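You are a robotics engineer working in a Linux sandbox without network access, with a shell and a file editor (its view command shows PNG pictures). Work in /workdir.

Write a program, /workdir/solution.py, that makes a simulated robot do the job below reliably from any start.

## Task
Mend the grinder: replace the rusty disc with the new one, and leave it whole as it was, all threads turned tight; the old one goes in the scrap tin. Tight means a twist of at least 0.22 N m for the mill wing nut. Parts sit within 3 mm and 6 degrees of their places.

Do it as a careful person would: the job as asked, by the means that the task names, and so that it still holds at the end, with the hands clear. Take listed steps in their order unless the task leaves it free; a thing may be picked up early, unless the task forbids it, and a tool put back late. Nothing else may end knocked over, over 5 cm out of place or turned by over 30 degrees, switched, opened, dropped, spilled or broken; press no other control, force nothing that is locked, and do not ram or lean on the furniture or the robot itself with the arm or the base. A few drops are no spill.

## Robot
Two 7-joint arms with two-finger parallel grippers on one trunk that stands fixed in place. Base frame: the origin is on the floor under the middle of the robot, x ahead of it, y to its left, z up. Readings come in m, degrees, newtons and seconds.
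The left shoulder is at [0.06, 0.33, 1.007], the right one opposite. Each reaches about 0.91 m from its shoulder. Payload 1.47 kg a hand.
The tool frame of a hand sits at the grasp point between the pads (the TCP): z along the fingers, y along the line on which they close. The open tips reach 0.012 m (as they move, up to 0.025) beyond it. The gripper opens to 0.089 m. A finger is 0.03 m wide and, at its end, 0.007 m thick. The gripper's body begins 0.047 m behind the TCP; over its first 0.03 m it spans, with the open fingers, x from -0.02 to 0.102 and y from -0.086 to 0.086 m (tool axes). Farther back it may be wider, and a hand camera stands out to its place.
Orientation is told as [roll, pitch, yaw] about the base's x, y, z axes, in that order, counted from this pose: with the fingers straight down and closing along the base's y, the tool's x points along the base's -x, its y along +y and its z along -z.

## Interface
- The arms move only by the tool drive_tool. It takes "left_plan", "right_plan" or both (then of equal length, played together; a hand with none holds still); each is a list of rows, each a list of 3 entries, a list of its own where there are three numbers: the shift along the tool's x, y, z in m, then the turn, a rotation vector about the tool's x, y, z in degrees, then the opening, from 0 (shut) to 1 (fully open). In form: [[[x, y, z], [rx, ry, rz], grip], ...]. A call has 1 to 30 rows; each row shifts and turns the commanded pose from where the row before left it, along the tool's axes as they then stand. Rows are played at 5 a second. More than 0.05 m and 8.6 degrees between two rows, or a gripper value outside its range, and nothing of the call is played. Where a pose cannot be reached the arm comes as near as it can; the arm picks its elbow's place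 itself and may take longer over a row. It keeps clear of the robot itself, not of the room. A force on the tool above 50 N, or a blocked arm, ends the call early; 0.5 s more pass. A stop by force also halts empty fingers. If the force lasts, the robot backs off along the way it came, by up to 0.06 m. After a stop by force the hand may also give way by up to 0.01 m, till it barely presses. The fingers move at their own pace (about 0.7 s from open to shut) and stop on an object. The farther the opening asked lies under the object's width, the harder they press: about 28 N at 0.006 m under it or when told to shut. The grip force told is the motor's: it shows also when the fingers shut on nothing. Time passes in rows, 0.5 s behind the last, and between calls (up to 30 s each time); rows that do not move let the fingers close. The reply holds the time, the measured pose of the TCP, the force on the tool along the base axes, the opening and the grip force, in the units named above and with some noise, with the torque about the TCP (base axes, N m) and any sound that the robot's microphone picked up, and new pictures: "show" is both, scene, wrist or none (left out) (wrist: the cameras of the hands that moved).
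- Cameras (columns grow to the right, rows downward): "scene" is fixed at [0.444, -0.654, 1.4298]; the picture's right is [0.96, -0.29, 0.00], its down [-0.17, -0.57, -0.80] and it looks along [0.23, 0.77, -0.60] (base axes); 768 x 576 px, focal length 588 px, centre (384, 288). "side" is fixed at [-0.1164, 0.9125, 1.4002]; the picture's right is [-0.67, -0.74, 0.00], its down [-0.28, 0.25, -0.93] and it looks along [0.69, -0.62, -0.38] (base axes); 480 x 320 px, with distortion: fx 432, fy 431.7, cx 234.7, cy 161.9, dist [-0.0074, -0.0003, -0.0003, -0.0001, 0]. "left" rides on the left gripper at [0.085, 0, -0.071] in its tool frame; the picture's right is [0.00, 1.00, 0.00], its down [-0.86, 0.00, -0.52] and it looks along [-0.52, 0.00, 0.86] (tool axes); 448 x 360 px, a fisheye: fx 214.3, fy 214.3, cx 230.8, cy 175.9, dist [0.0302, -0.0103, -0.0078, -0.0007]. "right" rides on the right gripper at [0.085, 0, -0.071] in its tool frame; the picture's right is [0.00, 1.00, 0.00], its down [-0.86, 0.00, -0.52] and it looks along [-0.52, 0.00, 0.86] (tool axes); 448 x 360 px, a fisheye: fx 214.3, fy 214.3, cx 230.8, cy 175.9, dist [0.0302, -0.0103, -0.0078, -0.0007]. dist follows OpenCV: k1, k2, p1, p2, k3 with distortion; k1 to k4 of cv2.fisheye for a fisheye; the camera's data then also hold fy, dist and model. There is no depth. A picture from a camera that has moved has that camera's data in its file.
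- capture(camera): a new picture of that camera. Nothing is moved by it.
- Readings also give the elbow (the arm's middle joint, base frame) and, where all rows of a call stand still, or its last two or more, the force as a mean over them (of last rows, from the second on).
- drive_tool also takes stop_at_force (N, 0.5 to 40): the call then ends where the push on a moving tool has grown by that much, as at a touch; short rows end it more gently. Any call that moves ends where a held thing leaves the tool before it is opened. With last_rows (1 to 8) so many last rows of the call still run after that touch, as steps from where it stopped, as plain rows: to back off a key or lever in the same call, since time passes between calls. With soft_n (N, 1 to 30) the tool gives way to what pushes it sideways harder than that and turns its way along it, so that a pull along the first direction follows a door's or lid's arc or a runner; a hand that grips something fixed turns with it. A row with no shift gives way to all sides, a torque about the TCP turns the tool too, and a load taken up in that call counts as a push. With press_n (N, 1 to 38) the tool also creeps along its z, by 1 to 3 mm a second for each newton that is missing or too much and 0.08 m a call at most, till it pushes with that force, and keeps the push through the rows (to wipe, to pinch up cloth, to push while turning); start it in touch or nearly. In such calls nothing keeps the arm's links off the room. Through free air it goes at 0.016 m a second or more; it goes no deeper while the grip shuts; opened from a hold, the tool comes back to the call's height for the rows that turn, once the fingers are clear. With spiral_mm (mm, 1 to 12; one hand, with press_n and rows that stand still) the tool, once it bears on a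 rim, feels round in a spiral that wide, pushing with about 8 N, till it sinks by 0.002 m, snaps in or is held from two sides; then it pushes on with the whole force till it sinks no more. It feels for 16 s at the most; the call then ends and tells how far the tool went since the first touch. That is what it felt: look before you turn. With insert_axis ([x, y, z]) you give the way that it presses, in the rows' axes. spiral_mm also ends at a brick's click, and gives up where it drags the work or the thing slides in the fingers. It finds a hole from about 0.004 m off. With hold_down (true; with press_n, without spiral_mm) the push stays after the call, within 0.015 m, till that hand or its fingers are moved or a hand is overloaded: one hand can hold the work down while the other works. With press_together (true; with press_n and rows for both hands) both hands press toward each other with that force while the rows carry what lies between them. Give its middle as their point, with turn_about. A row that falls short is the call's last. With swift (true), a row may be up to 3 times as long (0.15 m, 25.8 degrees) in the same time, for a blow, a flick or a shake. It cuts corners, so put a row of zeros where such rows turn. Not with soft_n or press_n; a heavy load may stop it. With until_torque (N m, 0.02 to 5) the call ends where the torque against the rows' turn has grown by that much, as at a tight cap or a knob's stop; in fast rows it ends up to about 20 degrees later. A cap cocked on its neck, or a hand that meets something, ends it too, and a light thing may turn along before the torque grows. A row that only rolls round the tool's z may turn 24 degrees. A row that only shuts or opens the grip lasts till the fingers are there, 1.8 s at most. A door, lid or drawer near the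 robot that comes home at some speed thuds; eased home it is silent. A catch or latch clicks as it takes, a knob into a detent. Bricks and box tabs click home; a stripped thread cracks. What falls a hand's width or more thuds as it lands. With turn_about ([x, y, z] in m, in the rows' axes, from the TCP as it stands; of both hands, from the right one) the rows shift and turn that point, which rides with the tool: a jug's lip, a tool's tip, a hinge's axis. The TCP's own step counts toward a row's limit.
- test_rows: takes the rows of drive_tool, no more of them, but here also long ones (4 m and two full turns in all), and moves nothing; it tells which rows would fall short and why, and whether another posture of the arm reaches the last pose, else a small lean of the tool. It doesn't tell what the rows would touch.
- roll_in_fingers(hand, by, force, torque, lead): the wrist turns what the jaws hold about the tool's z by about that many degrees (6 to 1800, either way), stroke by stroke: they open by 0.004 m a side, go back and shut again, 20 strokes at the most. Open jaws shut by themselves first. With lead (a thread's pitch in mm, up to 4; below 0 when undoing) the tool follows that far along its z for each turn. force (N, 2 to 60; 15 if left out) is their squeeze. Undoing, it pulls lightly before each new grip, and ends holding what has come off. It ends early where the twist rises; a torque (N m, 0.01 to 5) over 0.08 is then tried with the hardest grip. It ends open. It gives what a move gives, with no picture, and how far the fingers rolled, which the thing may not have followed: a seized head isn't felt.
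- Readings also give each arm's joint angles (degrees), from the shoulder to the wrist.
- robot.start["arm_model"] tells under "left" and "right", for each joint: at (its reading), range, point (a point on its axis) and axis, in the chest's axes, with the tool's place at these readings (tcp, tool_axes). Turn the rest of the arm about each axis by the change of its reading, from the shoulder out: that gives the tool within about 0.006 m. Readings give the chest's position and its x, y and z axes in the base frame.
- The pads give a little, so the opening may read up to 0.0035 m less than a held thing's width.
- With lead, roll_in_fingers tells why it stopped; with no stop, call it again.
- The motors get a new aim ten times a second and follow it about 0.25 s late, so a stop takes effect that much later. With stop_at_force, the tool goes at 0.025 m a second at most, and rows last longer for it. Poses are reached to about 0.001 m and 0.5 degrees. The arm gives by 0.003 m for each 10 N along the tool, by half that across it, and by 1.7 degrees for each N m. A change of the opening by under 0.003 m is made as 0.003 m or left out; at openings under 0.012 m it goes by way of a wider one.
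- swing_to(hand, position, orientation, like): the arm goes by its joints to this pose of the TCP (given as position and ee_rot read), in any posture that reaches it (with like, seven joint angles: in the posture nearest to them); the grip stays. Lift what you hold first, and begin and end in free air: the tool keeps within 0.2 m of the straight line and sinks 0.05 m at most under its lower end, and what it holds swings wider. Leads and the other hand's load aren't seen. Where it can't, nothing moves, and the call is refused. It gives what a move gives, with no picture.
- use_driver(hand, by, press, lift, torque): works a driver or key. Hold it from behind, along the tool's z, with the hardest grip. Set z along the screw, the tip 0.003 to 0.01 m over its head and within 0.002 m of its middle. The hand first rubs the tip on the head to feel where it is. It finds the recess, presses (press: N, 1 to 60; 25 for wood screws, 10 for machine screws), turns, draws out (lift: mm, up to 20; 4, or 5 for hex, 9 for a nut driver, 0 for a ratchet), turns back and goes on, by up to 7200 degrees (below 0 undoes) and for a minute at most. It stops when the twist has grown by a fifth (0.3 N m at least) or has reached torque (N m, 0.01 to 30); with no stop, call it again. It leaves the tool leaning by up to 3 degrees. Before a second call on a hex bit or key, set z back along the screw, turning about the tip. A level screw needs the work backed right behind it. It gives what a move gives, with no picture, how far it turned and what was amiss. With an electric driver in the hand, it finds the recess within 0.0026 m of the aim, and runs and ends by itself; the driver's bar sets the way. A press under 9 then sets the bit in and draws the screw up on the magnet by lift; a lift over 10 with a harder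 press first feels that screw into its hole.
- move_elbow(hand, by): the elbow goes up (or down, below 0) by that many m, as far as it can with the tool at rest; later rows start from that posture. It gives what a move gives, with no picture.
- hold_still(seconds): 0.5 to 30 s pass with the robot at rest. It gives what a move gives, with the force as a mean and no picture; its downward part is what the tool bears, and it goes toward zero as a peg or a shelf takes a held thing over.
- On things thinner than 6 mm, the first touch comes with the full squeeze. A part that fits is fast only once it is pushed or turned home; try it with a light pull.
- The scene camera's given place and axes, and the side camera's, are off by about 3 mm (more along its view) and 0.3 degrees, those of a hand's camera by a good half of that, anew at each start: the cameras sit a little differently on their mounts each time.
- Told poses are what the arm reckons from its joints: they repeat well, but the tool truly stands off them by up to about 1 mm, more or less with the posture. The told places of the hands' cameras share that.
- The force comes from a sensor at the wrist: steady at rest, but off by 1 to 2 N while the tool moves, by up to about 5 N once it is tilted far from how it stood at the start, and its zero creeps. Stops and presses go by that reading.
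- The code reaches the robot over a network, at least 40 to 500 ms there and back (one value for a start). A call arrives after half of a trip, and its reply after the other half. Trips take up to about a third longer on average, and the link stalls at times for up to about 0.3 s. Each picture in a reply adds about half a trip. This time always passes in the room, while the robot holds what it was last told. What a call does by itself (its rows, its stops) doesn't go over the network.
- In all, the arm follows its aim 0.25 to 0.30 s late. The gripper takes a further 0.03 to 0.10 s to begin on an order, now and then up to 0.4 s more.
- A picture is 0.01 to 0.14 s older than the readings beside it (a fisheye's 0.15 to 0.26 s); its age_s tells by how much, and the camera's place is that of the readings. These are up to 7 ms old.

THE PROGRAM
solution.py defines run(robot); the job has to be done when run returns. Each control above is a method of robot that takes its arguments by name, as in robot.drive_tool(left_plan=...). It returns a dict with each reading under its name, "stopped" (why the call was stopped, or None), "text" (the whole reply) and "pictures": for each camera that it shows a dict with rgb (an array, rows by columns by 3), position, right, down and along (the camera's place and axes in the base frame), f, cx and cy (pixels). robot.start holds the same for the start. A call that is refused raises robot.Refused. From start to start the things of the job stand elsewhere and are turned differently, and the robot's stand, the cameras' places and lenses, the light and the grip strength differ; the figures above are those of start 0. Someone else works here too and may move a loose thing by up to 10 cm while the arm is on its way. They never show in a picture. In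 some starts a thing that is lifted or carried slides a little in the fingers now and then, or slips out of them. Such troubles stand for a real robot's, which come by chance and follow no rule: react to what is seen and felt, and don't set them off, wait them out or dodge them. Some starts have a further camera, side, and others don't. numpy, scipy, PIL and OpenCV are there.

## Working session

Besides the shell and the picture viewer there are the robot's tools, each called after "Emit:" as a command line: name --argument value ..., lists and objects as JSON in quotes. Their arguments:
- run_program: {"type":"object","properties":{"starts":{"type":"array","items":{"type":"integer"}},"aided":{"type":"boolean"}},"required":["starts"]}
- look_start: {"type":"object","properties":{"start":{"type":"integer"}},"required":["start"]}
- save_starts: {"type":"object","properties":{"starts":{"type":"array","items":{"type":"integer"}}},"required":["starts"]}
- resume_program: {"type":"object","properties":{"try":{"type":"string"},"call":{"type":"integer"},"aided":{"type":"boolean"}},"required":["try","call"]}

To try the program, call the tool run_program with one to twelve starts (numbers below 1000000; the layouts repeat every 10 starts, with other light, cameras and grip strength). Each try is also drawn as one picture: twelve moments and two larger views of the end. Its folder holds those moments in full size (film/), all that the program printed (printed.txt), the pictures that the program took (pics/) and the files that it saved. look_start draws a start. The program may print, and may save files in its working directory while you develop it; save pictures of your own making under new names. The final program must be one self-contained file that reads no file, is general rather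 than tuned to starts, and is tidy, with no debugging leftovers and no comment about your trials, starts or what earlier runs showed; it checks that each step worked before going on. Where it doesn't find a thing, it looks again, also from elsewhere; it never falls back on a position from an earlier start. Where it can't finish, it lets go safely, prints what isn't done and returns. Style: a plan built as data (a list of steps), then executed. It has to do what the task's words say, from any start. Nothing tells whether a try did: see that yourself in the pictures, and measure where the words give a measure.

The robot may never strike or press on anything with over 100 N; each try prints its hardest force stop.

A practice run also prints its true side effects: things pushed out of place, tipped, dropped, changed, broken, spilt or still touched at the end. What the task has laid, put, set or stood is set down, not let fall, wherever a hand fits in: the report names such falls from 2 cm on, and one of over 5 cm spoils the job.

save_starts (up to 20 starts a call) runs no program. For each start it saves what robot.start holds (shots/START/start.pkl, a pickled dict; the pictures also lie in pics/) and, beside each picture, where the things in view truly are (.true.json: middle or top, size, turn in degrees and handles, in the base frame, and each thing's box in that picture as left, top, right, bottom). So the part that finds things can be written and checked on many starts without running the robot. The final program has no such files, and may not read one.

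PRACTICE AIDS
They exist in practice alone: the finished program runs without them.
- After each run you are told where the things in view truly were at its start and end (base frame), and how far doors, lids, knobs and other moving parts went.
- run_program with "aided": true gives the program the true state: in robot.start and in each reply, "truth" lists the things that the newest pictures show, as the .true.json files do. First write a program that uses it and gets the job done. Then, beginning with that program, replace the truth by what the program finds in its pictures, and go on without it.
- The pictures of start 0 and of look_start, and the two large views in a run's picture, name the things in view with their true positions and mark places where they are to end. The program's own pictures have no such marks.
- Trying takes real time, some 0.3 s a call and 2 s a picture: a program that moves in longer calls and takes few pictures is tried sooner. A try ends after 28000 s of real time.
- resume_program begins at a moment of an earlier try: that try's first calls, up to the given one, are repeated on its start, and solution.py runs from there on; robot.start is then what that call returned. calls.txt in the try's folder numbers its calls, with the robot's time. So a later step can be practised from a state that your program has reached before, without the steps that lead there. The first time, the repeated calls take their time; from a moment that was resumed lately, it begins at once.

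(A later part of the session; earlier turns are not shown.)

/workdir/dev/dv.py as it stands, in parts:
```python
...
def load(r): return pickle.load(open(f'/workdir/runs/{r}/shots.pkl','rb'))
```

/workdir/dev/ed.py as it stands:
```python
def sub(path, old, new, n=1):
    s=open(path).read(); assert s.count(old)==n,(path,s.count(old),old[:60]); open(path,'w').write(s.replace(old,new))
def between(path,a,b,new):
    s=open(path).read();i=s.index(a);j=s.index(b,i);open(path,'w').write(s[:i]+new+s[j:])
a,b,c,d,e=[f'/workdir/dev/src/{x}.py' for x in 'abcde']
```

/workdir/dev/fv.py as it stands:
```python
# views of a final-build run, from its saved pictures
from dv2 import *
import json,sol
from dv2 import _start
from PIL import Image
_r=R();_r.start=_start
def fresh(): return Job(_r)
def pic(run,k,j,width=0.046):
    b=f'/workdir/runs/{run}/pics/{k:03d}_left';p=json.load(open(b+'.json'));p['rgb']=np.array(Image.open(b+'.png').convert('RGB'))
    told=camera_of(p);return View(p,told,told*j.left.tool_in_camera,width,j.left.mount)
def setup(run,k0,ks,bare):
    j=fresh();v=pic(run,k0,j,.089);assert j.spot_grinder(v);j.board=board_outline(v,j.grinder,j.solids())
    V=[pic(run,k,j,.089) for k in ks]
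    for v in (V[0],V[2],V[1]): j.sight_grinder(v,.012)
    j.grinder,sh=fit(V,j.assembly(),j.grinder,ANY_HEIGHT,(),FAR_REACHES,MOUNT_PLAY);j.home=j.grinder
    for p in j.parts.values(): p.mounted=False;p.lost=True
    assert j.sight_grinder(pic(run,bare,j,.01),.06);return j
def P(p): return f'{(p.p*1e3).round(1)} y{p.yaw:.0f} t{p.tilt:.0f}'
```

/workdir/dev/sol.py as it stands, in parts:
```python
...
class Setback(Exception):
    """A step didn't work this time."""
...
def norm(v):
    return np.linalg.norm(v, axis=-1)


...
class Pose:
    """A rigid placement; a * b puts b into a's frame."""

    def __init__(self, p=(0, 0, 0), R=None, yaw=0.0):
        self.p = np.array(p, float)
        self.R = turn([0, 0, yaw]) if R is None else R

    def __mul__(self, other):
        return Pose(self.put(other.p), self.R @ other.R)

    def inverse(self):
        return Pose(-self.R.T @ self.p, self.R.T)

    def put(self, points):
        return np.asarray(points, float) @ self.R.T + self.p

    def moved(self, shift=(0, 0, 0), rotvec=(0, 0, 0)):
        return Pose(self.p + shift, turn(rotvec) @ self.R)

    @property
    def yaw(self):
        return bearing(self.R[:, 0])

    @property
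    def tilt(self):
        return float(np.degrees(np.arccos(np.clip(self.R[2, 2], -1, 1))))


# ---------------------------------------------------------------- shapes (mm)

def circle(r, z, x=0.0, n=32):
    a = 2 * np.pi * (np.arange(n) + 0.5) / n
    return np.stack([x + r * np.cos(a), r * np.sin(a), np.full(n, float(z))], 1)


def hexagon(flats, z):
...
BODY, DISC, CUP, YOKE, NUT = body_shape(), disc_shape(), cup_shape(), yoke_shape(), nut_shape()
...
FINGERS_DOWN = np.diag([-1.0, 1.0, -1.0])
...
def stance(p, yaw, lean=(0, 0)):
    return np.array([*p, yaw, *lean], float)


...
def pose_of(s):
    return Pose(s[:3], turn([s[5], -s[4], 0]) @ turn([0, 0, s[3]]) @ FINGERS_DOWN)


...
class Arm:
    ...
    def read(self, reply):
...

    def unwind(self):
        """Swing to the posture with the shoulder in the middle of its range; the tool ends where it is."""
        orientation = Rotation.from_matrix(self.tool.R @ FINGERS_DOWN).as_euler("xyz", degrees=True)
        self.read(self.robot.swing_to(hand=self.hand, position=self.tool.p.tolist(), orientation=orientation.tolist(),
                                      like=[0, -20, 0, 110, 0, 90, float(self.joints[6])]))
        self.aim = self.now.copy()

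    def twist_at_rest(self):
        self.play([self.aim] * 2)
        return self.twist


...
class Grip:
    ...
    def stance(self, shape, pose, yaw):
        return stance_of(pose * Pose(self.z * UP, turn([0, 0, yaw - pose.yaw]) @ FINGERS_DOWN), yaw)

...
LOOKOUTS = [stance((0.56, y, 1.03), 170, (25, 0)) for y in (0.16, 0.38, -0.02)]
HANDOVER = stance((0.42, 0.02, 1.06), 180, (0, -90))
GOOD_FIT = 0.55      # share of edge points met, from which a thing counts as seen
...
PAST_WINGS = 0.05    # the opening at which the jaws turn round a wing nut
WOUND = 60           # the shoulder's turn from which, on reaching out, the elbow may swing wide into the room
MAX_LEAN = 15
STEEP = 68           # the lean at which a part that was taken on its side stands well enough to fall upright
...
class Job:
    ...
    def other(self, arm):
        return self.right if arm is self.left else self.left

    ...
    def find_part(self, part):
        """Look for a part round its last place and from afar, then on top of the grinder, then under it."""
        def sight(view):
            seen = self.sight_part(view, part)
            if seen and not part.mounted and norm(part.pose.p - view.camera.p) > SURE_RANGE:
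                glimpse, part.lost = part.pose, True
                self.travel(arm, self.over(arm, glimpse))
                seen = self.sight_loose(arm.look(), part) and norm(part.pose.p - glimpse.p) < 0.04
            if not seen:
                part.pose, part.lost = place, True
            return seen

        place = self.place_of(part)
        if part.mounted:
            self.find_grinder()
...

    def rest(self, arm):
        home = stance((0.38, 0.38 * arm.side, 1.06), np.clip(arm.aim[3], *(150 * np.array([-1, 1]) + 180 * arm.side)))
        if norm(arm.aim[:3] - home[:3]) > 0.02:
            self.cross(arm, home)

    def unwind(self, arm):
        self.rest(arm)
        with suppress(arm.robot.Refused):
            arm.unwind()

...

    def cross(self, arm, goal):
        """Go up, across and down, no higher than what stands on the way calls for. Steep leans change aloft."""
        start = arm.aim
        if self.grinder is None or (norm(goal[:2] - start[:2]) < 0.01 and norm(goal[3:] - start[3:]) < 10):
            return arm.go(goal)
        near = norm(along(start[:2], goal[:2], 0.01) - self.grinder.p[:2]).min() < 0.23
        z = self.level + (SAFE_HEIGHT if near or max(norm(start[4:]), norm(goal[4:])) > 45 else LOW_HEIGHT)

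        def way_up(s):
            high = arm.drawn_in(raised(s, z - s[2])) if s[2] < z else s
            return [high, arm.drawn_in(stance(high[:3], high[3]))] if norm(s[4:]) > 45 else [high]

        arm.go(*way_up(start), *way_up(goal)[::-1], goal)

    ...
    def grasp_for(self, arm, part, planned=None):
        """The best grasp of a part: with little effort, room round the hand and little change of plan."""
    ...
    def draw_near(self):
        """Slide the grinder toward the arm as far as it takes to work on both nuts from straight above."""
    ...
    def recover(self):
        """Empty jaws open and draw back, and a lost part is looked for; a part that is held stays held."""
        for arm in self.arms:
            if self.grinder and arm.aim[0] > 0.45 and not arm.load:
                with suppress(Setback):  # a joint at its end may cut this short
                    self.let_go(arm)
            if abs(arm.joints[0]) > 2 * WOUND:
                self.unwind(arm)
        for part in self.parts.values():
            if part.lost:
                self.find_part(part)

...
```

```bash
cd /workdir/runs/060_start168; ls; grep -v "^    fit\|LOOK" log.txt | awk '{print}' | sed -E 's/ e\[[^]]*\]\[[^]]*\]//; s/ T-?[0-9.]+//' | cut -c1-170 | grep -v "stroke\|lifts_off\|tighten\|twist" | head -150
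```

```text
calls.txt
film
film.png
log.txt
pics
printed.txt
solution.py
state_105.pkl
state_119.pkl
state_12.pkl
state_193.pkl
state_208.pkl
state_22.pkl
state_221.pkl
state_234.pkl
state_247.pkl
state_260.pkl
state_277.pkl
state_291.pkl
state_3.pkl
state_369.pkl
state_446.pkl
state_461.pkl
state_472.pkl
state_473.pkl
views.pkl
=== find the grinder, the new disc and the scrap tin (t=0, call 0)
1 3s r play<go<cross n10 [379.6 -381.0 1059.9] y-30 F[0.2 0.1 0.2] w88.9 j26 el-407 
2 6s l play<go<cross n15 [559.9 160.2 1030.0] y170 F[0.3 -0.2 0.4] w88.9 j10 el317 
=== measure the grinder (t=6, call 3)
4 11s l play<go<cross n14 [727.6 141.2 932.2] y64 F[0.3 0.3 -0.4] w88.9 j14 el260 
6 14s l play<go<cross n9 [727.4 140.8 932.1] y164 F[0.6 0.3 -0.3] w88.9 j20 el249 
8 17s l play<go<cross n9 [727.4 140.5 932.2] y264 F[0.6 -0.2 0.2] w88.9 j24 el238 
10 19s l play<go<measure n3 [725.6 138.8 919.4] y264 F[0.1 -0.2 -0.2] w0.0 j25 el234 
11 22s l play<feel<measure n14 [724.9 139.1 908.0] y264 F[0.1 0.1 0.7] w0.0 j27 el228 stopped in row 11 (left hand): the force on the tool changed by as much as was asked
12 23s l play<go<measure n2 [725.8 139.7 923.4] y264 F[0.5 0.1 -0.2] w0.0 j27 el231 
=== bring the grinder within reach (t=23, call 12)
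13 26s l play<go<cross n13 [724.9 139.0 907.3] y85 F[0.3 0.1 -0.1] w41.7 j15 el259 
15 28s l play<go<reach_for n2 [724.7 139.1 899.8] y85 F[0.4 0.5 -0.1] w41.7 j15 el260 
16 30s l play<feel<reach_for n7 [724.8 138.9 875.9] y85 F[0.3 0.4 -0.2] w41.7 j15 el260 
17 31s l play<jaws<slide_grinder n1 [724.9 138.8 876.2] y85 F[0.4 0.2 0.0] w24.2 j15 el260 
18 33s l play<feel<slide_grinder n6 [708.8 145.2 876.3] y85 F[8.9 -3.7 -0.3] w24.2 j16 el263 
19 34s l play<slide_grinder<draw_near n1 [708.8 145.2 876.3] y85 F[1.1 -0.8 -0.3] w24.2 j16 el263 
20 35s l play<jaws<let_go n1 [708.8 145.2 876.2] y85 F[0.4 -0.2 -0.2] w42.5 j16 el263 
21 36s l play<go<let_go n2 [709.3 145.2 908.9] y85 F[0.7 0.1 -0.4] w42.5 j16 el264 
=== choose places for the parts (t=36, call 22)
=== take off the first wing nut (t=36, call 22)
23 39s l play<go<cross n5 [714.7 211.2 917.0] y85 F[0.3 0.4 -0.2] w34.3 j10 el288 
25 40s l play<go<reach_for n2 [715.4 210.7 909.4] y85 F[0.6 0.5 -0.5] w34.3 j10 el287 
26 42s l play<feel<reach_for n7 [715.4 210.7 885.3] y85 F[0.5 -0.1 0.0] w34.3 j10 el288 
98 178s l play<feel<take n2 [713.1 207.5 906.3] y223 F[-0.2 0.4 -0.2] w16.0 j24 el251 
99 182s l play<go<cross n17 [605.2 394.9 791.6] y187 F[-0.1 0.4 -0.3] w16.0 j12 el308 
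101 184s l play<go<set_down n4 [607.9 394.6 791.4] y208 F[0.0 0.3 -0.5] w16.0 j15 el300 
102 187s l play<feel<lower n19 [608.2 394.2 759.9] y208 F[-0.4 0.3 -0.1] w16.0 j14 el299 stopped in row 10 (left hand): the force on the tool changed by as much as was as
103 188s l play<jaws<let_go n1 [608.2 394.2 759.9] y208 F[-0.2 0.4 -0.1] w33.9 j14 el299 
104 189s l play<go<let_go n2 [607.6 394.1 792.4] y208 F[0.3 0.1 0.2] w33.9 j15 el301 
=== take off the second wing nut (t=189, call 105)
106 197s l play<go<cross n22 [704.0 79.3 916.9] y85 F[0.2 0.2 -0.1] w33.9 j22 el231 
108 200s l play<go<cross n9 [709.5 146.2 926.7] y164 F[0.4 0.4 -0.3] w33.9 j25 el240 
110 206s l play<go<cross n5 [703.4 79.7 926.6] y159 F[0.0 0.5 -0.3] w33.9 j28 el219 
112 211s l play<go<cross n9 [703.6 79.7 926.8] y258 F[0.3 0.3 -0.1] w33.9 j32 el208 
114 214s l play<go<cross n12 [747.0 82.8 919.1] y107 F[-0.1 0.5 -0.4] w33.9 j18 el248 
116 216s l play<go<reach_for n2 [752.4 79.1 911.5] y108 F[-0.1 0.3 0.0] w33.9 j18 el247 
117 218s l play<feel<reach_for n7 [752.5 79.1 888.2] y107 F[0.0 0.7 -0.1] w33.9 j18 el246 
!!! Setback the left arm fell short of its aim
--- recover
120 223s l play<jaws<let_go n1 [754.8 81.0 888.2] y164 F[0.1 0.0 -0.2] w34.3 j19 el240 
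121 224s l play<go<let_go n3 [737.8 85.2 920.0] y163 F[0.1 0.6 -0.6] w34.3 j21 el239 
=== take off the second wing nut (t=224, call 121)
122 227s l play<go<cross n12 [732.2 142.6 908.0] y107 F[0.2 0.1 0.0] w41.7 j17 el253 
124 229s l play<go<reach_for n2 [732.9 142.9 901.2] y107 F[0.3 0.3 0.0] w41.7 j17 el253 
125 231s l play<feel<reach_for n7 [733.0 143.2 875.5] y107 F[-0.1 0.2 -0.4] w41.7 j17 el253 
126 232s l play<jaws<slide_grinder n1 [733.1 143.0 876.1] y107 F[0.3 -0.1 -0.1] w24.2 j17 el253 
127 235s l play<feel<slide_grinder n13 [689.8 158.6 876.3] y108 F[8.1 -2.7 -0.1] w24.2 j18 el262 
128 236s l play<slide_grinder<draw_near n1 [689.8 158.6 876.2] y108 F[0.3 0.1 -0.2] w24.2 j18 el262 
129 237s l play<jaws<let_go n1 [690.6 158.0 876.0] y108 F[0.0 0.0 0.3] w42.5 j18 el262 
130 238s l play<go<let_go n2 [690.4 158.9 908.6] y108 F[0.4 0.4 0.1] w42.5 j18 el264 
132 240s l play<go<cross n5 [712.2 94.0 916.6] y108 F[-0.4 0.3 -0.4] w34.3 j21 el236 
134 243s l play<go<cross n8 [711.3 94.3 916.6] y147 F[0.0 0.5 -0.1] w34.3 j23 el232 
136 245s l play<go<reach_for n2 [711.6 94.3 910.1] y147 F[-0.3 0.3 0.1] w34.3 j23 el231 
137 247s l play<feel<reach_for n7 [712.3 94.1 884.1] y147 F[-0.1 0.3 0.1] w34.3 j24 el230 
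186 344s l play<feel<take n3 [710.7 94.6 906.1] y328 F[0.0 -0.2 0.1] w16.8 j35 el201 
187 349s l play<go<cross n24 [722.7 327.7 792.6] y180 F[0.1 -0.1 0.3] w16.8 j12 el293 
189 351s l play<go<set_down n2 [721.9 326.7 792.5] y185 F[0.2 -0.1 0.0] w16.8 j12 el291 
190 354s l play<feel<lower n20 [722.1 326.9 758.5] y185 F[0.4 0.0 0.7] w16.8 j12 el291 stopped in row 11 (left hand): the force on the tool changed by as much as was aske
191 355s l play<jaws<let_go n1 [722.0 326.9 758.4] y185 F[0.1 0.0 0.5] w34.7 j12 el291 
192 356s l play<go<let_go n2 [722.3 327.1 790.9] y185 F[0.1 -0.4 0.3] w34.7 j12 el292 
=== take off the yoke (t=356, call 193)
194 362s l play<go<cross n16 [691.1 158.0 908.1] y108 F[0.3 0.2 0.2] w42.1 j18 el264 
196 364s l play<go<reach_for n2 [691.2 158.0 901.1] y108 F[-0.4 -0.3 0.2] w42.1 j18 el263 
197 366s l play<feel<reach_for n7 [691.3 158.0 875.6] y108 F[0.6 -0.6 0.5] w42.1 j18 el262 
KNOB HOLD True
198 367s l play<go<pick n2 [691.3 158.0 901.2] y108 F[0.1 0.3 0.3] w42.1 j18 el264 
199 369s l play<go<pick n5 [691.3 158.4 900.8] y132 F[0.1 0.1 0.1] w42.1 j20 el258 
200 370s l play<jaws<pick n1 [691.3 158.2 901.0] y132 F[0.0 -0.6 0.1] w17.9 j20 el258 
201 372s l play<feel<pick n8 [691.4 158.5 930.8] y132 F[0.1 -0.2 -1.6] w17.9 j20 el259 
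202 377s l play<go<cross n21 [651.7 338.2 790.1] y241 F[0.4 -0.1 -1.4] w17.9 j23 el267 
204 379s l play<go<set_down n2 [651.8 338.1 790.4] y241 F[0.5 -0.1 -1.3] w17.9 j23 el267 
205 380s l play<feel<lower n19 [652.2 337.5 782.5] y241 F[1.1 0.2 -0.1] w17.9 j22 el267 stopped in row 4 (left hand): the force on the tool changed by as much as was aske
206 381s l play<jaws<let_go n1 [652.2 337.5 782.5] y241 F[0.9 0.1 0.2] w35.9 j22 el267 
207 382s l play<go<let_go n2 [652.5 337.7 814.9] y241 F[0.3 0.3 -0.1] w35.9 j23 el270 
=== take off the thrust cup (t=382, call 208)
209 388s l play<go<cross n18 [691.8 158.5 890.3] y168 F[0.3 0.3 0.2] w44.1 j25 el245 
211 390s l play<go<reach_for n2 [691.8 158.1 884.1] y168 F[0.2 -0.4 0.6] w44.1 j25 el244 
212 392s l play<feel<reach_for n7 [691.2 157.7 858.6] y168 F[0.0 0.1 0.4] w44.1 j25 el242 
213 393s l play<jaws<take n1 [691.6 158.1 858.4] y168 F[0.4 0.0 -0.1] w26.1 j25 el243 
214 394s l play<feel<take n3 [691.8 158.0 870.9] y168 F[0.4 0.2 -0.5] w26.1 j25 el244 
215 399s l play<go<cross n19 [672.4 428.5 791.3] y129 F[0.6 -0.1 0.5] w26.1 j-0 el342 
217 400s l play<go<set_down n2 [670.7 429.6 791.5] y129 F[0.7 0.2 0.0] w26.1 j-1 el342 
218 403s l play<feel<lower n20 [671.3 429.0 758.5] y129 F[0.4 0.0 0.2] w26.1 j0 el340 stopped in row 11 (left hand): the force on the tool changed by as much as was asked
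219 404s l play<jaws<let_go n1 [671.2 429.0 758.4] y129 F[0.5 -0.2 0.2] w44.1 j0 el340 
220 405s l play<go<let_go n2 [671.0 428.9 791.0] y129 F[0.6 0.0 0.0] w44.1 j0 el339 
=== take off the rusty disc (t=405, call 221)
222 410s l play<go<cross n16 [691.2 157.3 879.6] y138 F[0.0 0.0 0.0] w47.2 j22 el251 
224 411s l play<go<reach_for n2 [691.4 157.5 872.8] y138 F[0.5 0.0 0.9] w47.2 j22 el251 
225 413s l play<feel<reach_for n7 [691.7 158.0 847.5] y138 F[0.4 -0.1 0.7] w47.2 j22 el249 
226 415s l play<jaws<take n1 [691.4 157.9 847.9] y137 F[0.2 0.4 0.4] w28.1 j22 el250 
227 417s l play<feel<take n9 [691.7 157.7 880.3] y138 F[0.4 -0.1 -2.5] w28.1 j21 el252 
228 421s l play<go<cross n16 [631.4 17.6 803.1] y181 F[0.3 0.3 -2.3] w28.1 j38 el186 
230 423s l play<go<set_down n2 [630.2 17.1 802.9] y181 F[0.3 0.3 -1.9] w28.1 j39 el186 
231 426s l play<feel<lower n20 [631.0 16.7 769.0] y181 F[0.3 0.0 -1.8] w28.1 j38 el181 stopped in row 11 (left hand): the force on the tool changed by as much as was aske
232 427s l play<jaws<let_go n1 [630.7 16.9 769.1] y181 F[0.1 -0.1 0.3] w45.6 j38 el182 
233 428s l play<go<let_go n2 [630.7 17.1 801.7] y181 F[0.8 -0.4 0.7] w45.6 j38 el187 
=== put on the new disc (t=428, call 234)
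235 433s l play<go<cross n20 [721.2 -40.9 803.7] y125 F[0.6 -0.5 0.2] w45.6 j28 el195 
237 445s l play<go<reach_for n4 [716.2 -41.8 795.6] y147 F[0.2 -0.1 0.8] w45.6 j32 el181 
238 448s l play<feel<reach_for n7 [716.1 -41.5 770.8] y147 F[0.3 0.2 0.6] w45.6 j32 el180 
239 449s l play<jaws<take n1 [716.0 -41.5 771.0] y147 F[0.7 -0.4 0.8] w28.1 j32 el180 
240 450s l play<feel<take n2 [715.6 -41.1 774.9] y147 F[0.3 0.5 -1.7] w28.1 j32 el181 
241 454s l play<go<cross n16 [691.0 158.0 889.0] y197 F[0.3 0.1 -2.2] w28.1 j33 el230 
243 455s l play<go<insert n2 [690.7 157.1 880.8] y197 F[0.4 -0.2 -1.7] w28.1 j33 el229 
244 458s l play<feel<insert n9 [691.7 157.5 850.1] y198 F[0.4 0.1 -1.7] w28.1 j33 el225 stopped in row 9 (left hand): the force on the tool changed by as much as was aske
245 459s l play<jaws<let_go n1 [691.8 157.5 850.2] y198 F[0.1 -0.1 0.4] w45.6 j33 el225 
246 460s l play<go<let_go n2 [691.4 157.2 882.6] y198 F[0.2 0.3 1.1] w45.6 j33 el229 
=== put on the thrust cup (t=460, call 247)
248 466s l play<go<cross n23 [672.2 427.5 791.5] y125 F[0.1 -0.2 1.0] w42.9 j-1 el343 
250 468s l play<go<reach_for n2 [672.9 427.2 784.1] y121 F[0.3 0.2 1.0] w42.9 j-2 el345 
251 470s l play<feel<reach_for n7 [672.8 427.1 758.9] y121 F[0.2 0.0 1.0] w42.9 j-2 el346 
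252 472s l play<jaws<take n1 [672.8 427.1 759.2] y121 F[0.3 0.2 1.0] w25.7 j-2 el346 
253 473s l play<feel<take n2 [672.8 427.4 763.3] y121 F[-0.2 0.3 0.4] w25.7 j-2 el346 
254 477s l play<go<cross n21 [691.9 157.3 877.8] y197 F[0.2 0.4 0.5] w25.7 j27 el238 
256 479s l play<go<insert n2 [692.3 157.7 869.8] y197 F[-0.2 -0.1 0.6] w25.7 j27 el237 
257 481s l play<feel<insert n4 [692.9 157.3 859.4] y198 F[0.1 0.2 1.0] w25.7 j27 el236 stopped in row 4 (left hand): the force on the tool changed by as much as was asked
258 482s l play<jaws<let_go n1 [692.9 157.3 859.4] y198 F[0.0 0.2 0.8] w43.7 j27 el236 
259 483s l play<go<let_go n2 [692.8 156.8 891.5] y198 F[0.5 0.2 0.5] w43.7 j26 el239 
=== put on the yoke (t=483, call 260)
261 487s l play<go<cross n17 [650.9 336.8 789.8] y215 F[0.2 0.3 1.0] w41.0 j18 el281 
263 489s l play<go<reach_for n2 [652.3 336.2 783.4] y216 F[-0.1 0.0 1.1] w41.0 j18 el281 
264 491s l play<feel<reach_for n7 [651.9 336.4 758.0] y216 F[-0.1 0.1 0.8] w41.0 j17 el280 
KNOB HOLD False
265 492s l play<go<pick n2 [652.3 336.4 783.0] y216 F[0.3 0.4 0.8] w41.0 j18 el281 
266 494s l play<go<pick n5 [652.1 336.8 782.2] y240 F[0.0 0.1 0.5] w41.0 j21 el271 
267 495s l play<jaws<pick n1 [652.1 336.8 782.2] y240 F[0.3 0.2 0.6] w17.9 j21 el271 
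268 497s l play<feel<pick n8 [651.4 336.2 812.5] y240 F[0.2 0.0 -0.9] w17.9 j22 el273 
269 502s l play<go<cross n18 [691.9 157.5 911.0] y108 F[-0.1 0.2 -0.4] w17.9 j18 el263 
271 507s l play<go<cross n22 [650.8 339.0 790.5] y241 F[0.2 0.1 -0.5] w17.9 j24 el264 
273 509s l play<go<set_down n2 [651.5 338.2 791.4] y241 F[0.0 0.2 -0.5] w17.9 j24 el264 
274 510s l play<feel<lower n20 [651.6 337.8 782.8] y241 F[-0.1 0.2 -0.7] w17.9 j24 el263 stopped in row 4 (left hand): the force on the tool changed by as much as was ask
275 512s l play<jaws<let_go n1 [651.8 337.8 783.0] y241 F[0.2 0.3 0.9] w35.9 j24 el263 
276 513s l play<go<let_go n2 [652.0 338.1 814.8] y241 F[0.0 0.0 1.1] w35.9 j24 el266 
!!! Setback the yoke lay askew in the fingers
--- recover
278 515s l play<go<let_go n2 [652.0 337.9 846.8] y241 F[0.1 0.1 1.0] w35.9 j25 el270 
=== put on the yoke (t=515, call 278)
279 519s l play<go<cross n16 [650.9 337.9 789.5] y216 F[0.0 0.3 0.8] w42.1 j21 el273 
281 520s l play<go<reach_for n2 [651.1 337.8 782.7] y216 F[0.3 0.1 0.8] w42.1 j21 el273 
282 522s l play<feel<reach_for n7 [651.2 337.8 757.9] y216 F[0.1 0.1 0.8] w42.1 j20 el272 
283 524s l play<jaws<take n1 [651.4 337.7 758.0] y216 F[-0.3 0.1 0.7] w24.2 j20 el272 
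284 525s l play<feel<take n2 [650.6 337.8 761.7] y216 F[0.0 0.2 -0.9] w24.2 j20 el272 
285 529s l play<go<cross n18 [691.4 157.7 910.8] y108 F[0.1 0.2 -0.9] w24.2 j20 el258 
287 531s l play<go<insert n2 [692.2 158.8 904.6] y108 F[0.1 0.1 -0.7] w24.2 j19 el259 
288 534s l play<feel<insert n9 [691.6 158.0 876.5] y108 F[0.1 0.1 -0.9] w24.2 j20 el257 stopped in row 9 (left hand): the force on the tool changed by as much as was aske
289 535s l play<jaws<let_go n1 [691.8 158.0 876.8] y107 F[0.3 0.1 0.9] w42.5 j20 el258 
290 536s l play<go<let_go n2 [692.1 158.4 908.9] y107 F[0.2 0.1 1.1] w42.5 j19 el260 
=== screw the first wing nut tight (t=536, call 291)
292 541s l play<go<cross n22 [609.6 394.5 790.9] y187 F[0.2 0.1 0.9] w34.3 j14 el303 
```

```bash
cd /workdir; python -c "
import pickle,numpy as np
np.set_printoptions(precision=3,suppress=True)
s=pickle.load(open('shots/0/start.pkl','rb'))
for h in ('left','right'):
    print(h, s['arm_model'][h])
"; ls dev/t6*.py; head -50 dev/t62.py
```

```text
left {'at': [67.24, -43.22, -34.3, 115.32, -23.25, 101.61, -144.08], 'range': [[-175.0, 175.0], [-116.0, 118.0], [-175.0, 175.0], [-3.0, 181.0], [-175.0, 175.0], [-95.0, 178.0], [-175.0, 175.0]], 'point': [[0.06, 0.33, 0.0], [0.06, 0.33, 0.0], [-0.0176, 0.515, 0.2135], [0.0219, 0.4973, 0.2432], [0.3001, 0.3335, 0.3814], [0.3001, 0.3335, 0.3814], [0.3615, 0.2891, 0.2843]], 'axis': [[0.0, 0.0, -1.0], [0.9222, 0.3868, 0.0], [0.2649, -0.6315, -0.7288], [0.603, 0.6982, -0.3858], [-0.7935, 0.5749, -0.1997], [0.5865, 0.8099, 0.001], [0.0007, -0.0017, 1.0]], 'slides': [False, False, False, False, False, False, False], 'tcp': [0.3614, 0.2893, 0.1345], 'tool_axes': [[-1.0, -0.0001, 0.0007], [-0.0001, 1.0, 0.0017], [-0.0007, 0.0017, -1.0]]}
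right {'at': [39.04, -12.52, -1.1, 104.5, -0.4, 87.97, -141.9], 'range': [[-175.0, 175.0], [-116.0, 118.0], [-175.0, 175.0], [-3.0, 181.0], [-175.0, 175.0], [-95.0, 178.0], [-175.0, 175.0]], 'point': [[0.06, -0.33, 0.0], [0.06, -0.33, 0.0], [0.0106, -0.37, 0.286], [0.0511, -0.3385, 0.2974], [0.3232, -0.1265, 0.3631], [0.3232, -0.1265, 0.3631], [0.3833, -0.0799, 0.2661]], 'axis': [[0.0, 0.0, 1.0], [-0.6299, 0.7767, 0.0], [-0.1684, -0.1366, 0.9762], [-0.6152, 0.7883, 0.0041], [0.7878, 0.615, -0.0345], [-0.6154, 0.7882, -0.0028], [0.0025, -0.0017, -1.0]], 'slides': [False, False, False, False, False, False, False], 'tcp': [0.3837, -0.0801, 0.1163], 'tool_axes': [[-1.0, 0.0021, -0.0025], [0.0021, 1.0, -0.0017], [0.0025, -0.0017, -1.0]]}
dev/t6.py
dev/t60.py
dev/t61.py
dev/t62.py
from fv import *
run='056_start163'
j=fresh();y=j.parts['yoke'];y.mounted=False;arm=j.left;arm.load=y
for k in (209,214,219,224,228):
    v=pic(run,k,j,.018);arm.tool=v.tool;arm.held=pose_of(BY_BAR.stance(YOKE,Pose(),0)).inverse();print(k,j.sight_held(arm,v))
```

```bash
cd /workdir/runs/060_start168; sed -n '/=== put the rusty disc in/,$p' log.txt | grep -v "^    fit\|LOOK" | sed -E 's/ e\[[^]]*\]\[[^]]*\]//; s/ T-?[0-9.]+//' | cut -c1-170; for s in 163 164 8; do echo $s;  grep -v "^    fit\|LOOK" ../060_start$s/log.txt | grep -E "SWING| j(-?[4-9][0-9]|-?1[0-9][0-9]) " | sed -E 's/ e\[[^]]*\]\[[^]]*\]//; s/ T-?[0-9.]+//' | cut -c1-150 | head -30; done
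```

```text
=== put the rusty disc in the scrap tin (t=823, call 446)
447 828s l play<go<cross n17 [377.8 379.7 1059.8] y243 F[0.2 0.2 1.3] w33.9 j38 el447 
448 835s r play<go<cross n30 [630.9 16.5 879.1] y-299 F[-0.3 -0.7 0.2] w46.0 j9 el-258 
449 836s r play<go<cross n6 [630.9 16.1 799.3] y-299 F[-0.4 -0.7 0.4] w46.0 j9 el-257 
451 838s r play<go<reach_for n2 [632.3 17.7 793.7] y-299 F[-0.2 -0.8 0.3] w46.0 j10 el-254 
452 840s r play<feel<reach_for n7 [631.7 17.8 767.8] y-299 F[-0.4 -0.8 0.3] w46.0 j9 el-255 
453 842s r play<jaws<take n1 [631.7 17.6 767.7] y-299 F[0.2 -0.5 0.5] w28.1 j9 el-255 
454 843s r play<feel<take n2 [631.9 17.6 772.8] y-299 F[0.1 -0.7 -2.2] w28.1 j9 el-255 
455 848s r play<go<cross n25 [735.4 -173.8 831.6] y-167 F[-0.4 -0.8 -2.3] w28.1 j-10 el-339 
457 850s r play<go<cross n3 [727.5 -170.6 809.8] y-167 F[-0.3 -0.6 -2.6] w28.1 j-12 el-349 
458 853s r play<feel<lower n19 [728.5 -170.1 771.6] y-167 F[-0.3 -0.5 -2.1] w28.1 j-12 el-350 stopped in row 12 (right hand): the force on the tool changed by as much as 
459 854s r play<jaws<let_go n1 [728.6 -170.1 771.7] y-167 F[-0.2 -0.5 0.5] w45.6 j-12 el-350 
460 856s r play<go<let_go n2 [728.5 -170.3 803.7] y-167 F[-0.2 -0.5 0.3] w45.6 j-12 el-349 
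=== slide the grinder back to its place (t=856, call 461)
462 860s r play<go<cross n17 [379.7 -379.1 1060.5] y-167 F[0.0 -0.4 0.0] w45.6 j-119 el-528 
463 866s l play<go<cross n23 [691.0 156.7 907.4] y107 F[-0.2 0.5 1.4] w42.1 j160 el372 
465 867s l play<go<reach_for n2 [691.3 154.9 900.4] y107 F[-0.2 0.6 1.4] w42.1 j161 el372 
466 869s l play<feel<reach_for n7 [690.9 156.2 876.4] y107 F[-0.2 0.3 1.4] w42.1 j160 el377 
467 871s l play<jaws<slide_grinder n1 [690.9 156.1 876.5] y107 F[-0.6 0.5 1.6] w24.2 j160 el377 
468 874s l play<feel<slide_grinder n13 [737.0 137.7 876.8] y107 F[-7.2 2.8 2.9] w24.2 j175 el301 
469 875s l play<slide_grinder<put_back n1 [737.0 137.8 876.8] y107 F[-0.5 1.3 1.6] w24.2 j175 el302 
470 876s l play<jaws<let_go n1 [737.0 137.8 876.8] y107 F[-0.2 0.7 1.8] w42.5 j175 el302 
471 877s l play<go<let_go n2 [731.2 138.7 909.4] y107 F[-0.1 0.4 1.5] w42.5 j176 el300 
=== take the hands clear (t=877, call 472)
473 882s l play<go<cross n16 [380.3 379.9 1060.2] y107 F[-0.1 0.6 1.9] w42.5 j91 el609 
mount [-0.64  1.05 -0.48 -0.11 -0.25 -0.02] real 2068 sim 881.6
163
437 888s l play<go<cross n22 [691.0 187.8 905.4] y117 F[0.2 -0.2 0.2] w42.0 j40 el204 
439 890s l play<go<reach_for n2 [692.1 187.6 899.5] y116 F[0.1 -0.3 0.3] w42.0 j40 el204 
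440 892s l play<feel<reach_for n7 [692.6 187.7 873.8] y116 F[-0.1 -0.2 0.2] w42.0 j41 el197 
441 894s l play<jaws<slide_grinder n1 [692.2 187.4 874.3] y116 F[-1.3 -0.8 0.0] w23.9 j41 el197 
447 906s l play<go<cross n16 [379.6 379.2 1060.7] y117 F[-0.2 -0.4 0.0] w41.6 j49 el483 
164
2 5s l play<go<cross n7 [379.6 380.3 1059.9] y30 F[0.0 0.1 0.1] w88.8 j60 el526 
3 6s SWING left [21 -34 -22 130 -12 82 -146] [379.4 380.2 1060.2] None []
240 451s l play<go<reach_for n3 [618.3 -52.8 793.2] y152 F[0.7 1.5 -0.4] w45.6 j40 el165 
241 453s l play<feel<reach_for n7 [618.0 -53.3 767.4] y152 F[0.8 1.2 -0.2] w45.6 j40 el162 
242 454s l play<jaws<take n1 [618.0 -53.3 767.6] y151 F[1.4 1.2 -0.5] w27.9 j40 el162 
243 456s l play<feel<take n2 [617.4 -53.0 771.0] y151 F[0.5 1.3 -3.2] w27.9 j40 el162 
470 842s r play<go<cross n16 [380.4 -379.4 1060.4] y-178 F[0.3 -0.1 -0.2] w45.6 j-124 el-506 
8
1 2s r play<go<cross n7 [379.6 -380.8 1060.4] y-30 F[0.3 0.1 -0.1] w88.7 j57 el-512 
2 4s l play<go<cross n5 [380.0 380.4 1060.4] y30 F[-0.1 -0.3 0.1] w88.7 j65 el543 
3 5s SWING left [21 -33 -22 129 -12 82 -146] [380.3 380.8 1060.0] None []
438 773s r play<go<cross n17 [378.6 -378.4 1059.1] y-167 F[1.3 0.1 0.3] w45.6 j-44 el-223 
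449 792s l play<go<cross n16 [380.0 380.8 1060.6] y85 F[-0.2 -1.1 -0.2] w41.6 j45 el469 
```

```bash
cd /workdir/dev; cp -r src src_v10b; cat > p24.py <<'EOF'
from ed import *
between(d,'    def unwind(self):','    def twist_at_rest','''    @property
    def folded(self):
        """Whether the upper arm leans back. As rows take it past upright, they may swing the elbow wide."""
        return self.joints[1] < 5 or abs(self.joints[0]) > 80

    def swing(self, goal):
        """Go to a stance by the joints, to a posture with the elbow kept in."""
        orientation = Rotation.from_matrix(pose_of(goal).R @ FINGERS_DOWN).as_euler("xyz", degrees=True)
        reply = self.robot.swing_to(hand=self.hand, position=goal[:3].tolist(), orientation=orientation.tolist(),
                                    like=[0, 0, 0, 100, 0, 90, float(self.joints[6])])
        self.read(reply)
        self.aim = self.now.copy()
        if reply["stopped"]:
            raise Setback(f"the {self.hand} arm met something on its way")

''')
sub(e,'''WOUND = 60           # the shoulder's turn from which, on reaching out, the elbow may swing wide into the room
''','')
sub(e,'''HANDOVER = stance(''','''READY, REST = (0.6, 0.22, 1.03), (0.38, 0.38, 1.06)  # of the left hand: high over the board, and out of the way
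HANDOVER = stance(''')
between(e,'    def rest(self, arm):','    def cross(self','''    def aloft(self, arm, place):
        """The stance at READY or REST, with the wrist turned no more than it takes."""
        return stance(np.multiply(place, (1, arm.side, 1)), 180 * arm.side + np.clip(arm.aim[3] - 180 * arm.side, -150, 150))

    def swing(self, arm, place):
        if arm.aim[2] < READY[2] - 0.01:
            self.cross(arm, self.aloft(arm, READY))
        try:
            arm.swing(self.aloft(arm, place))
        except arm.robot.Refused:
            self.cross(arm, self.aloft(arm, place))

    def rest(self, arm):
        goal = self.aloft(arm, REST)
        if norm(arm.aim[4:]) > 45 and arm.aim[2] > READY[2]:
            self.cross(arm, goal)
        elif norm(arm.aim[:3] - goal[:3]) > 0.02:
            self.swing(arm, REST)

    def travel(self, arm, goal):
        """Go to a stance over the table, with the other arm out of the way and the elbow kept in."""
        self.rest(self.other(arm))
        if arm.folded:
            self.swing(arm, READY)
        self.cross(arm, goal)

''')
sub(e,'''            if abs(arm.joints[0]) > 2 * WOUND:
                self.unwind(arm)
''','')
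sub(e,'''            if not seen:
                self.find_part(part)
            grasp = self.grasp_for(arm, part, planned)
''','''            if not seen:
                self.find_part(part)
                if part.mounted and part.shape is NUT:
                    self.draw_near()
            grasp = self.grasp_for(arm, part, planned)
''')
EOF
python p24.py; cat x_flip.py; echo ------; cat x_flip2.py; echo -----; cat x_knob.py; cd ..; grep -h " lean\[" runs/05*/log.txt runs/04*/log.txt | sed -E 's/ e\[[^]]*\]\[[^]]*\]//; s/ T-?[0-9.]+//' | cut -c1-200 | awk 'NR%6==0' | head -40
```

```text
def _flip(job):
    disc = job.parts['rusty disc']; arm = job.left
    job.slide_grinder(np.array([-0.01, 0.04]))
    job.pick(arm, disc); job.turn_over(disc); job.bring_to(arm, disc); job.pick(arm, disc); job.set_down(arm, job.right.shoulder)
PLAN[9] = ('flip', _wrapstep(9, 'flip', _flip)); ATTEMPTS = 1
------

_once = []
def _flipy(job):
    yoke = job.parts['yoke']; L, R = job.left, job.right
    if not _once:
        _once.append(1)
        job.pick(L, yoke); job.stand_clear(); L.go(HANDOVER)
        pose = L.tool * L.held; grip = UPTURNED_GRIPS[YOKE][0]
        R.opening = 0.045
        goal = min((stance_of(pose * Pose((0.036, 0, grip.z), yaw=y), -180) for y in (0, 180)), key=lambda s: abs(s[3] + 180))
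        apart = np.r_[-0.06 * pose.R[:, 2], 0, 0, 0]
        R.go(goal + apart); R.feel(goal, 4); R.jaws(0)
        L.load, R.load, R.held = None, yoke, pose_of(goal).inverse() * pose
        L.jaws(FULL_OPENING); L.go(HANDOVER - apart); job.stand_clear()
        yoke.pose = R.tool * R.held
        _log('HELD', _P(yoke.pose))
        job.set_down(R, L.shoulder)
        _log('DOWN', _P(yoke.pose), [(t['centre'], t['yaw'], t.get('tilt')) for t in _S['truth'] if 'yoke' in t['name']])
    job.take_off('yoke')
PLAN[7] = ('flip', _wrapstep(7, 'flip', _flipy)); ATTEMPTS = 3
-----

_take = Job.take; _K = {}
def _take2(s, arm, part, grasp):
    if part.shape is not YOKE or _K.get(part.mounted): return _take(s, arm, part, grasp)
    _K[part.mounted] = True; _log('KNOB HOLD', part.mounted)
    part.pose = s.place_of(part); held = arm.tool.inverse() * part.pose
    arm.go(raised(arm.aim, 0.025)); arm.go(raised(arm.aim, 0, 25)); arm.jaws(0)
    arm.load, arm.held, part.mounted = part, held, False
    arm.feel(raised(arm.aim, 0.03), 10)
Job.take = _take2
257 537s l play<go<let_go n2 [692.1 321.8 926.7] y257 F[-0.2 0.4 -0.4] w45.9 j28  lean[-12 39] J[28 63 -39 41 -4 99 80]
265 547s l play<go<let_go n2 [692.0 321.7 927.1] y257 F[-0.5 0.5 -0.3] w45.9 j27  lean[-12 39] J[27 63 -37 40 -6 99 80]
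10 415s r play<feel<run n15 [456.3 -23.7 1061.7] y-179 F[0.2 -0.4 0.2] w44.8 j16  lean[-1 89] J[16 -0 -6 134 96 83 -44]
21 589s r play<feel<turn_over n16 [412.3 -33.2 1059.9] y-173 F[0.7 -0.8 0.3] w38.4 j64  lean[13 89] J[64 -22 -47 149 100 60 -66]
21 420s r play<feel<turn_over n15 [421.0 -17.9 1060.1] y-210 F[-1.1 -1.5 -1.9] w46.0 j12  lean[-0 90] J[12 -6 0 142 98 82 -16]
```

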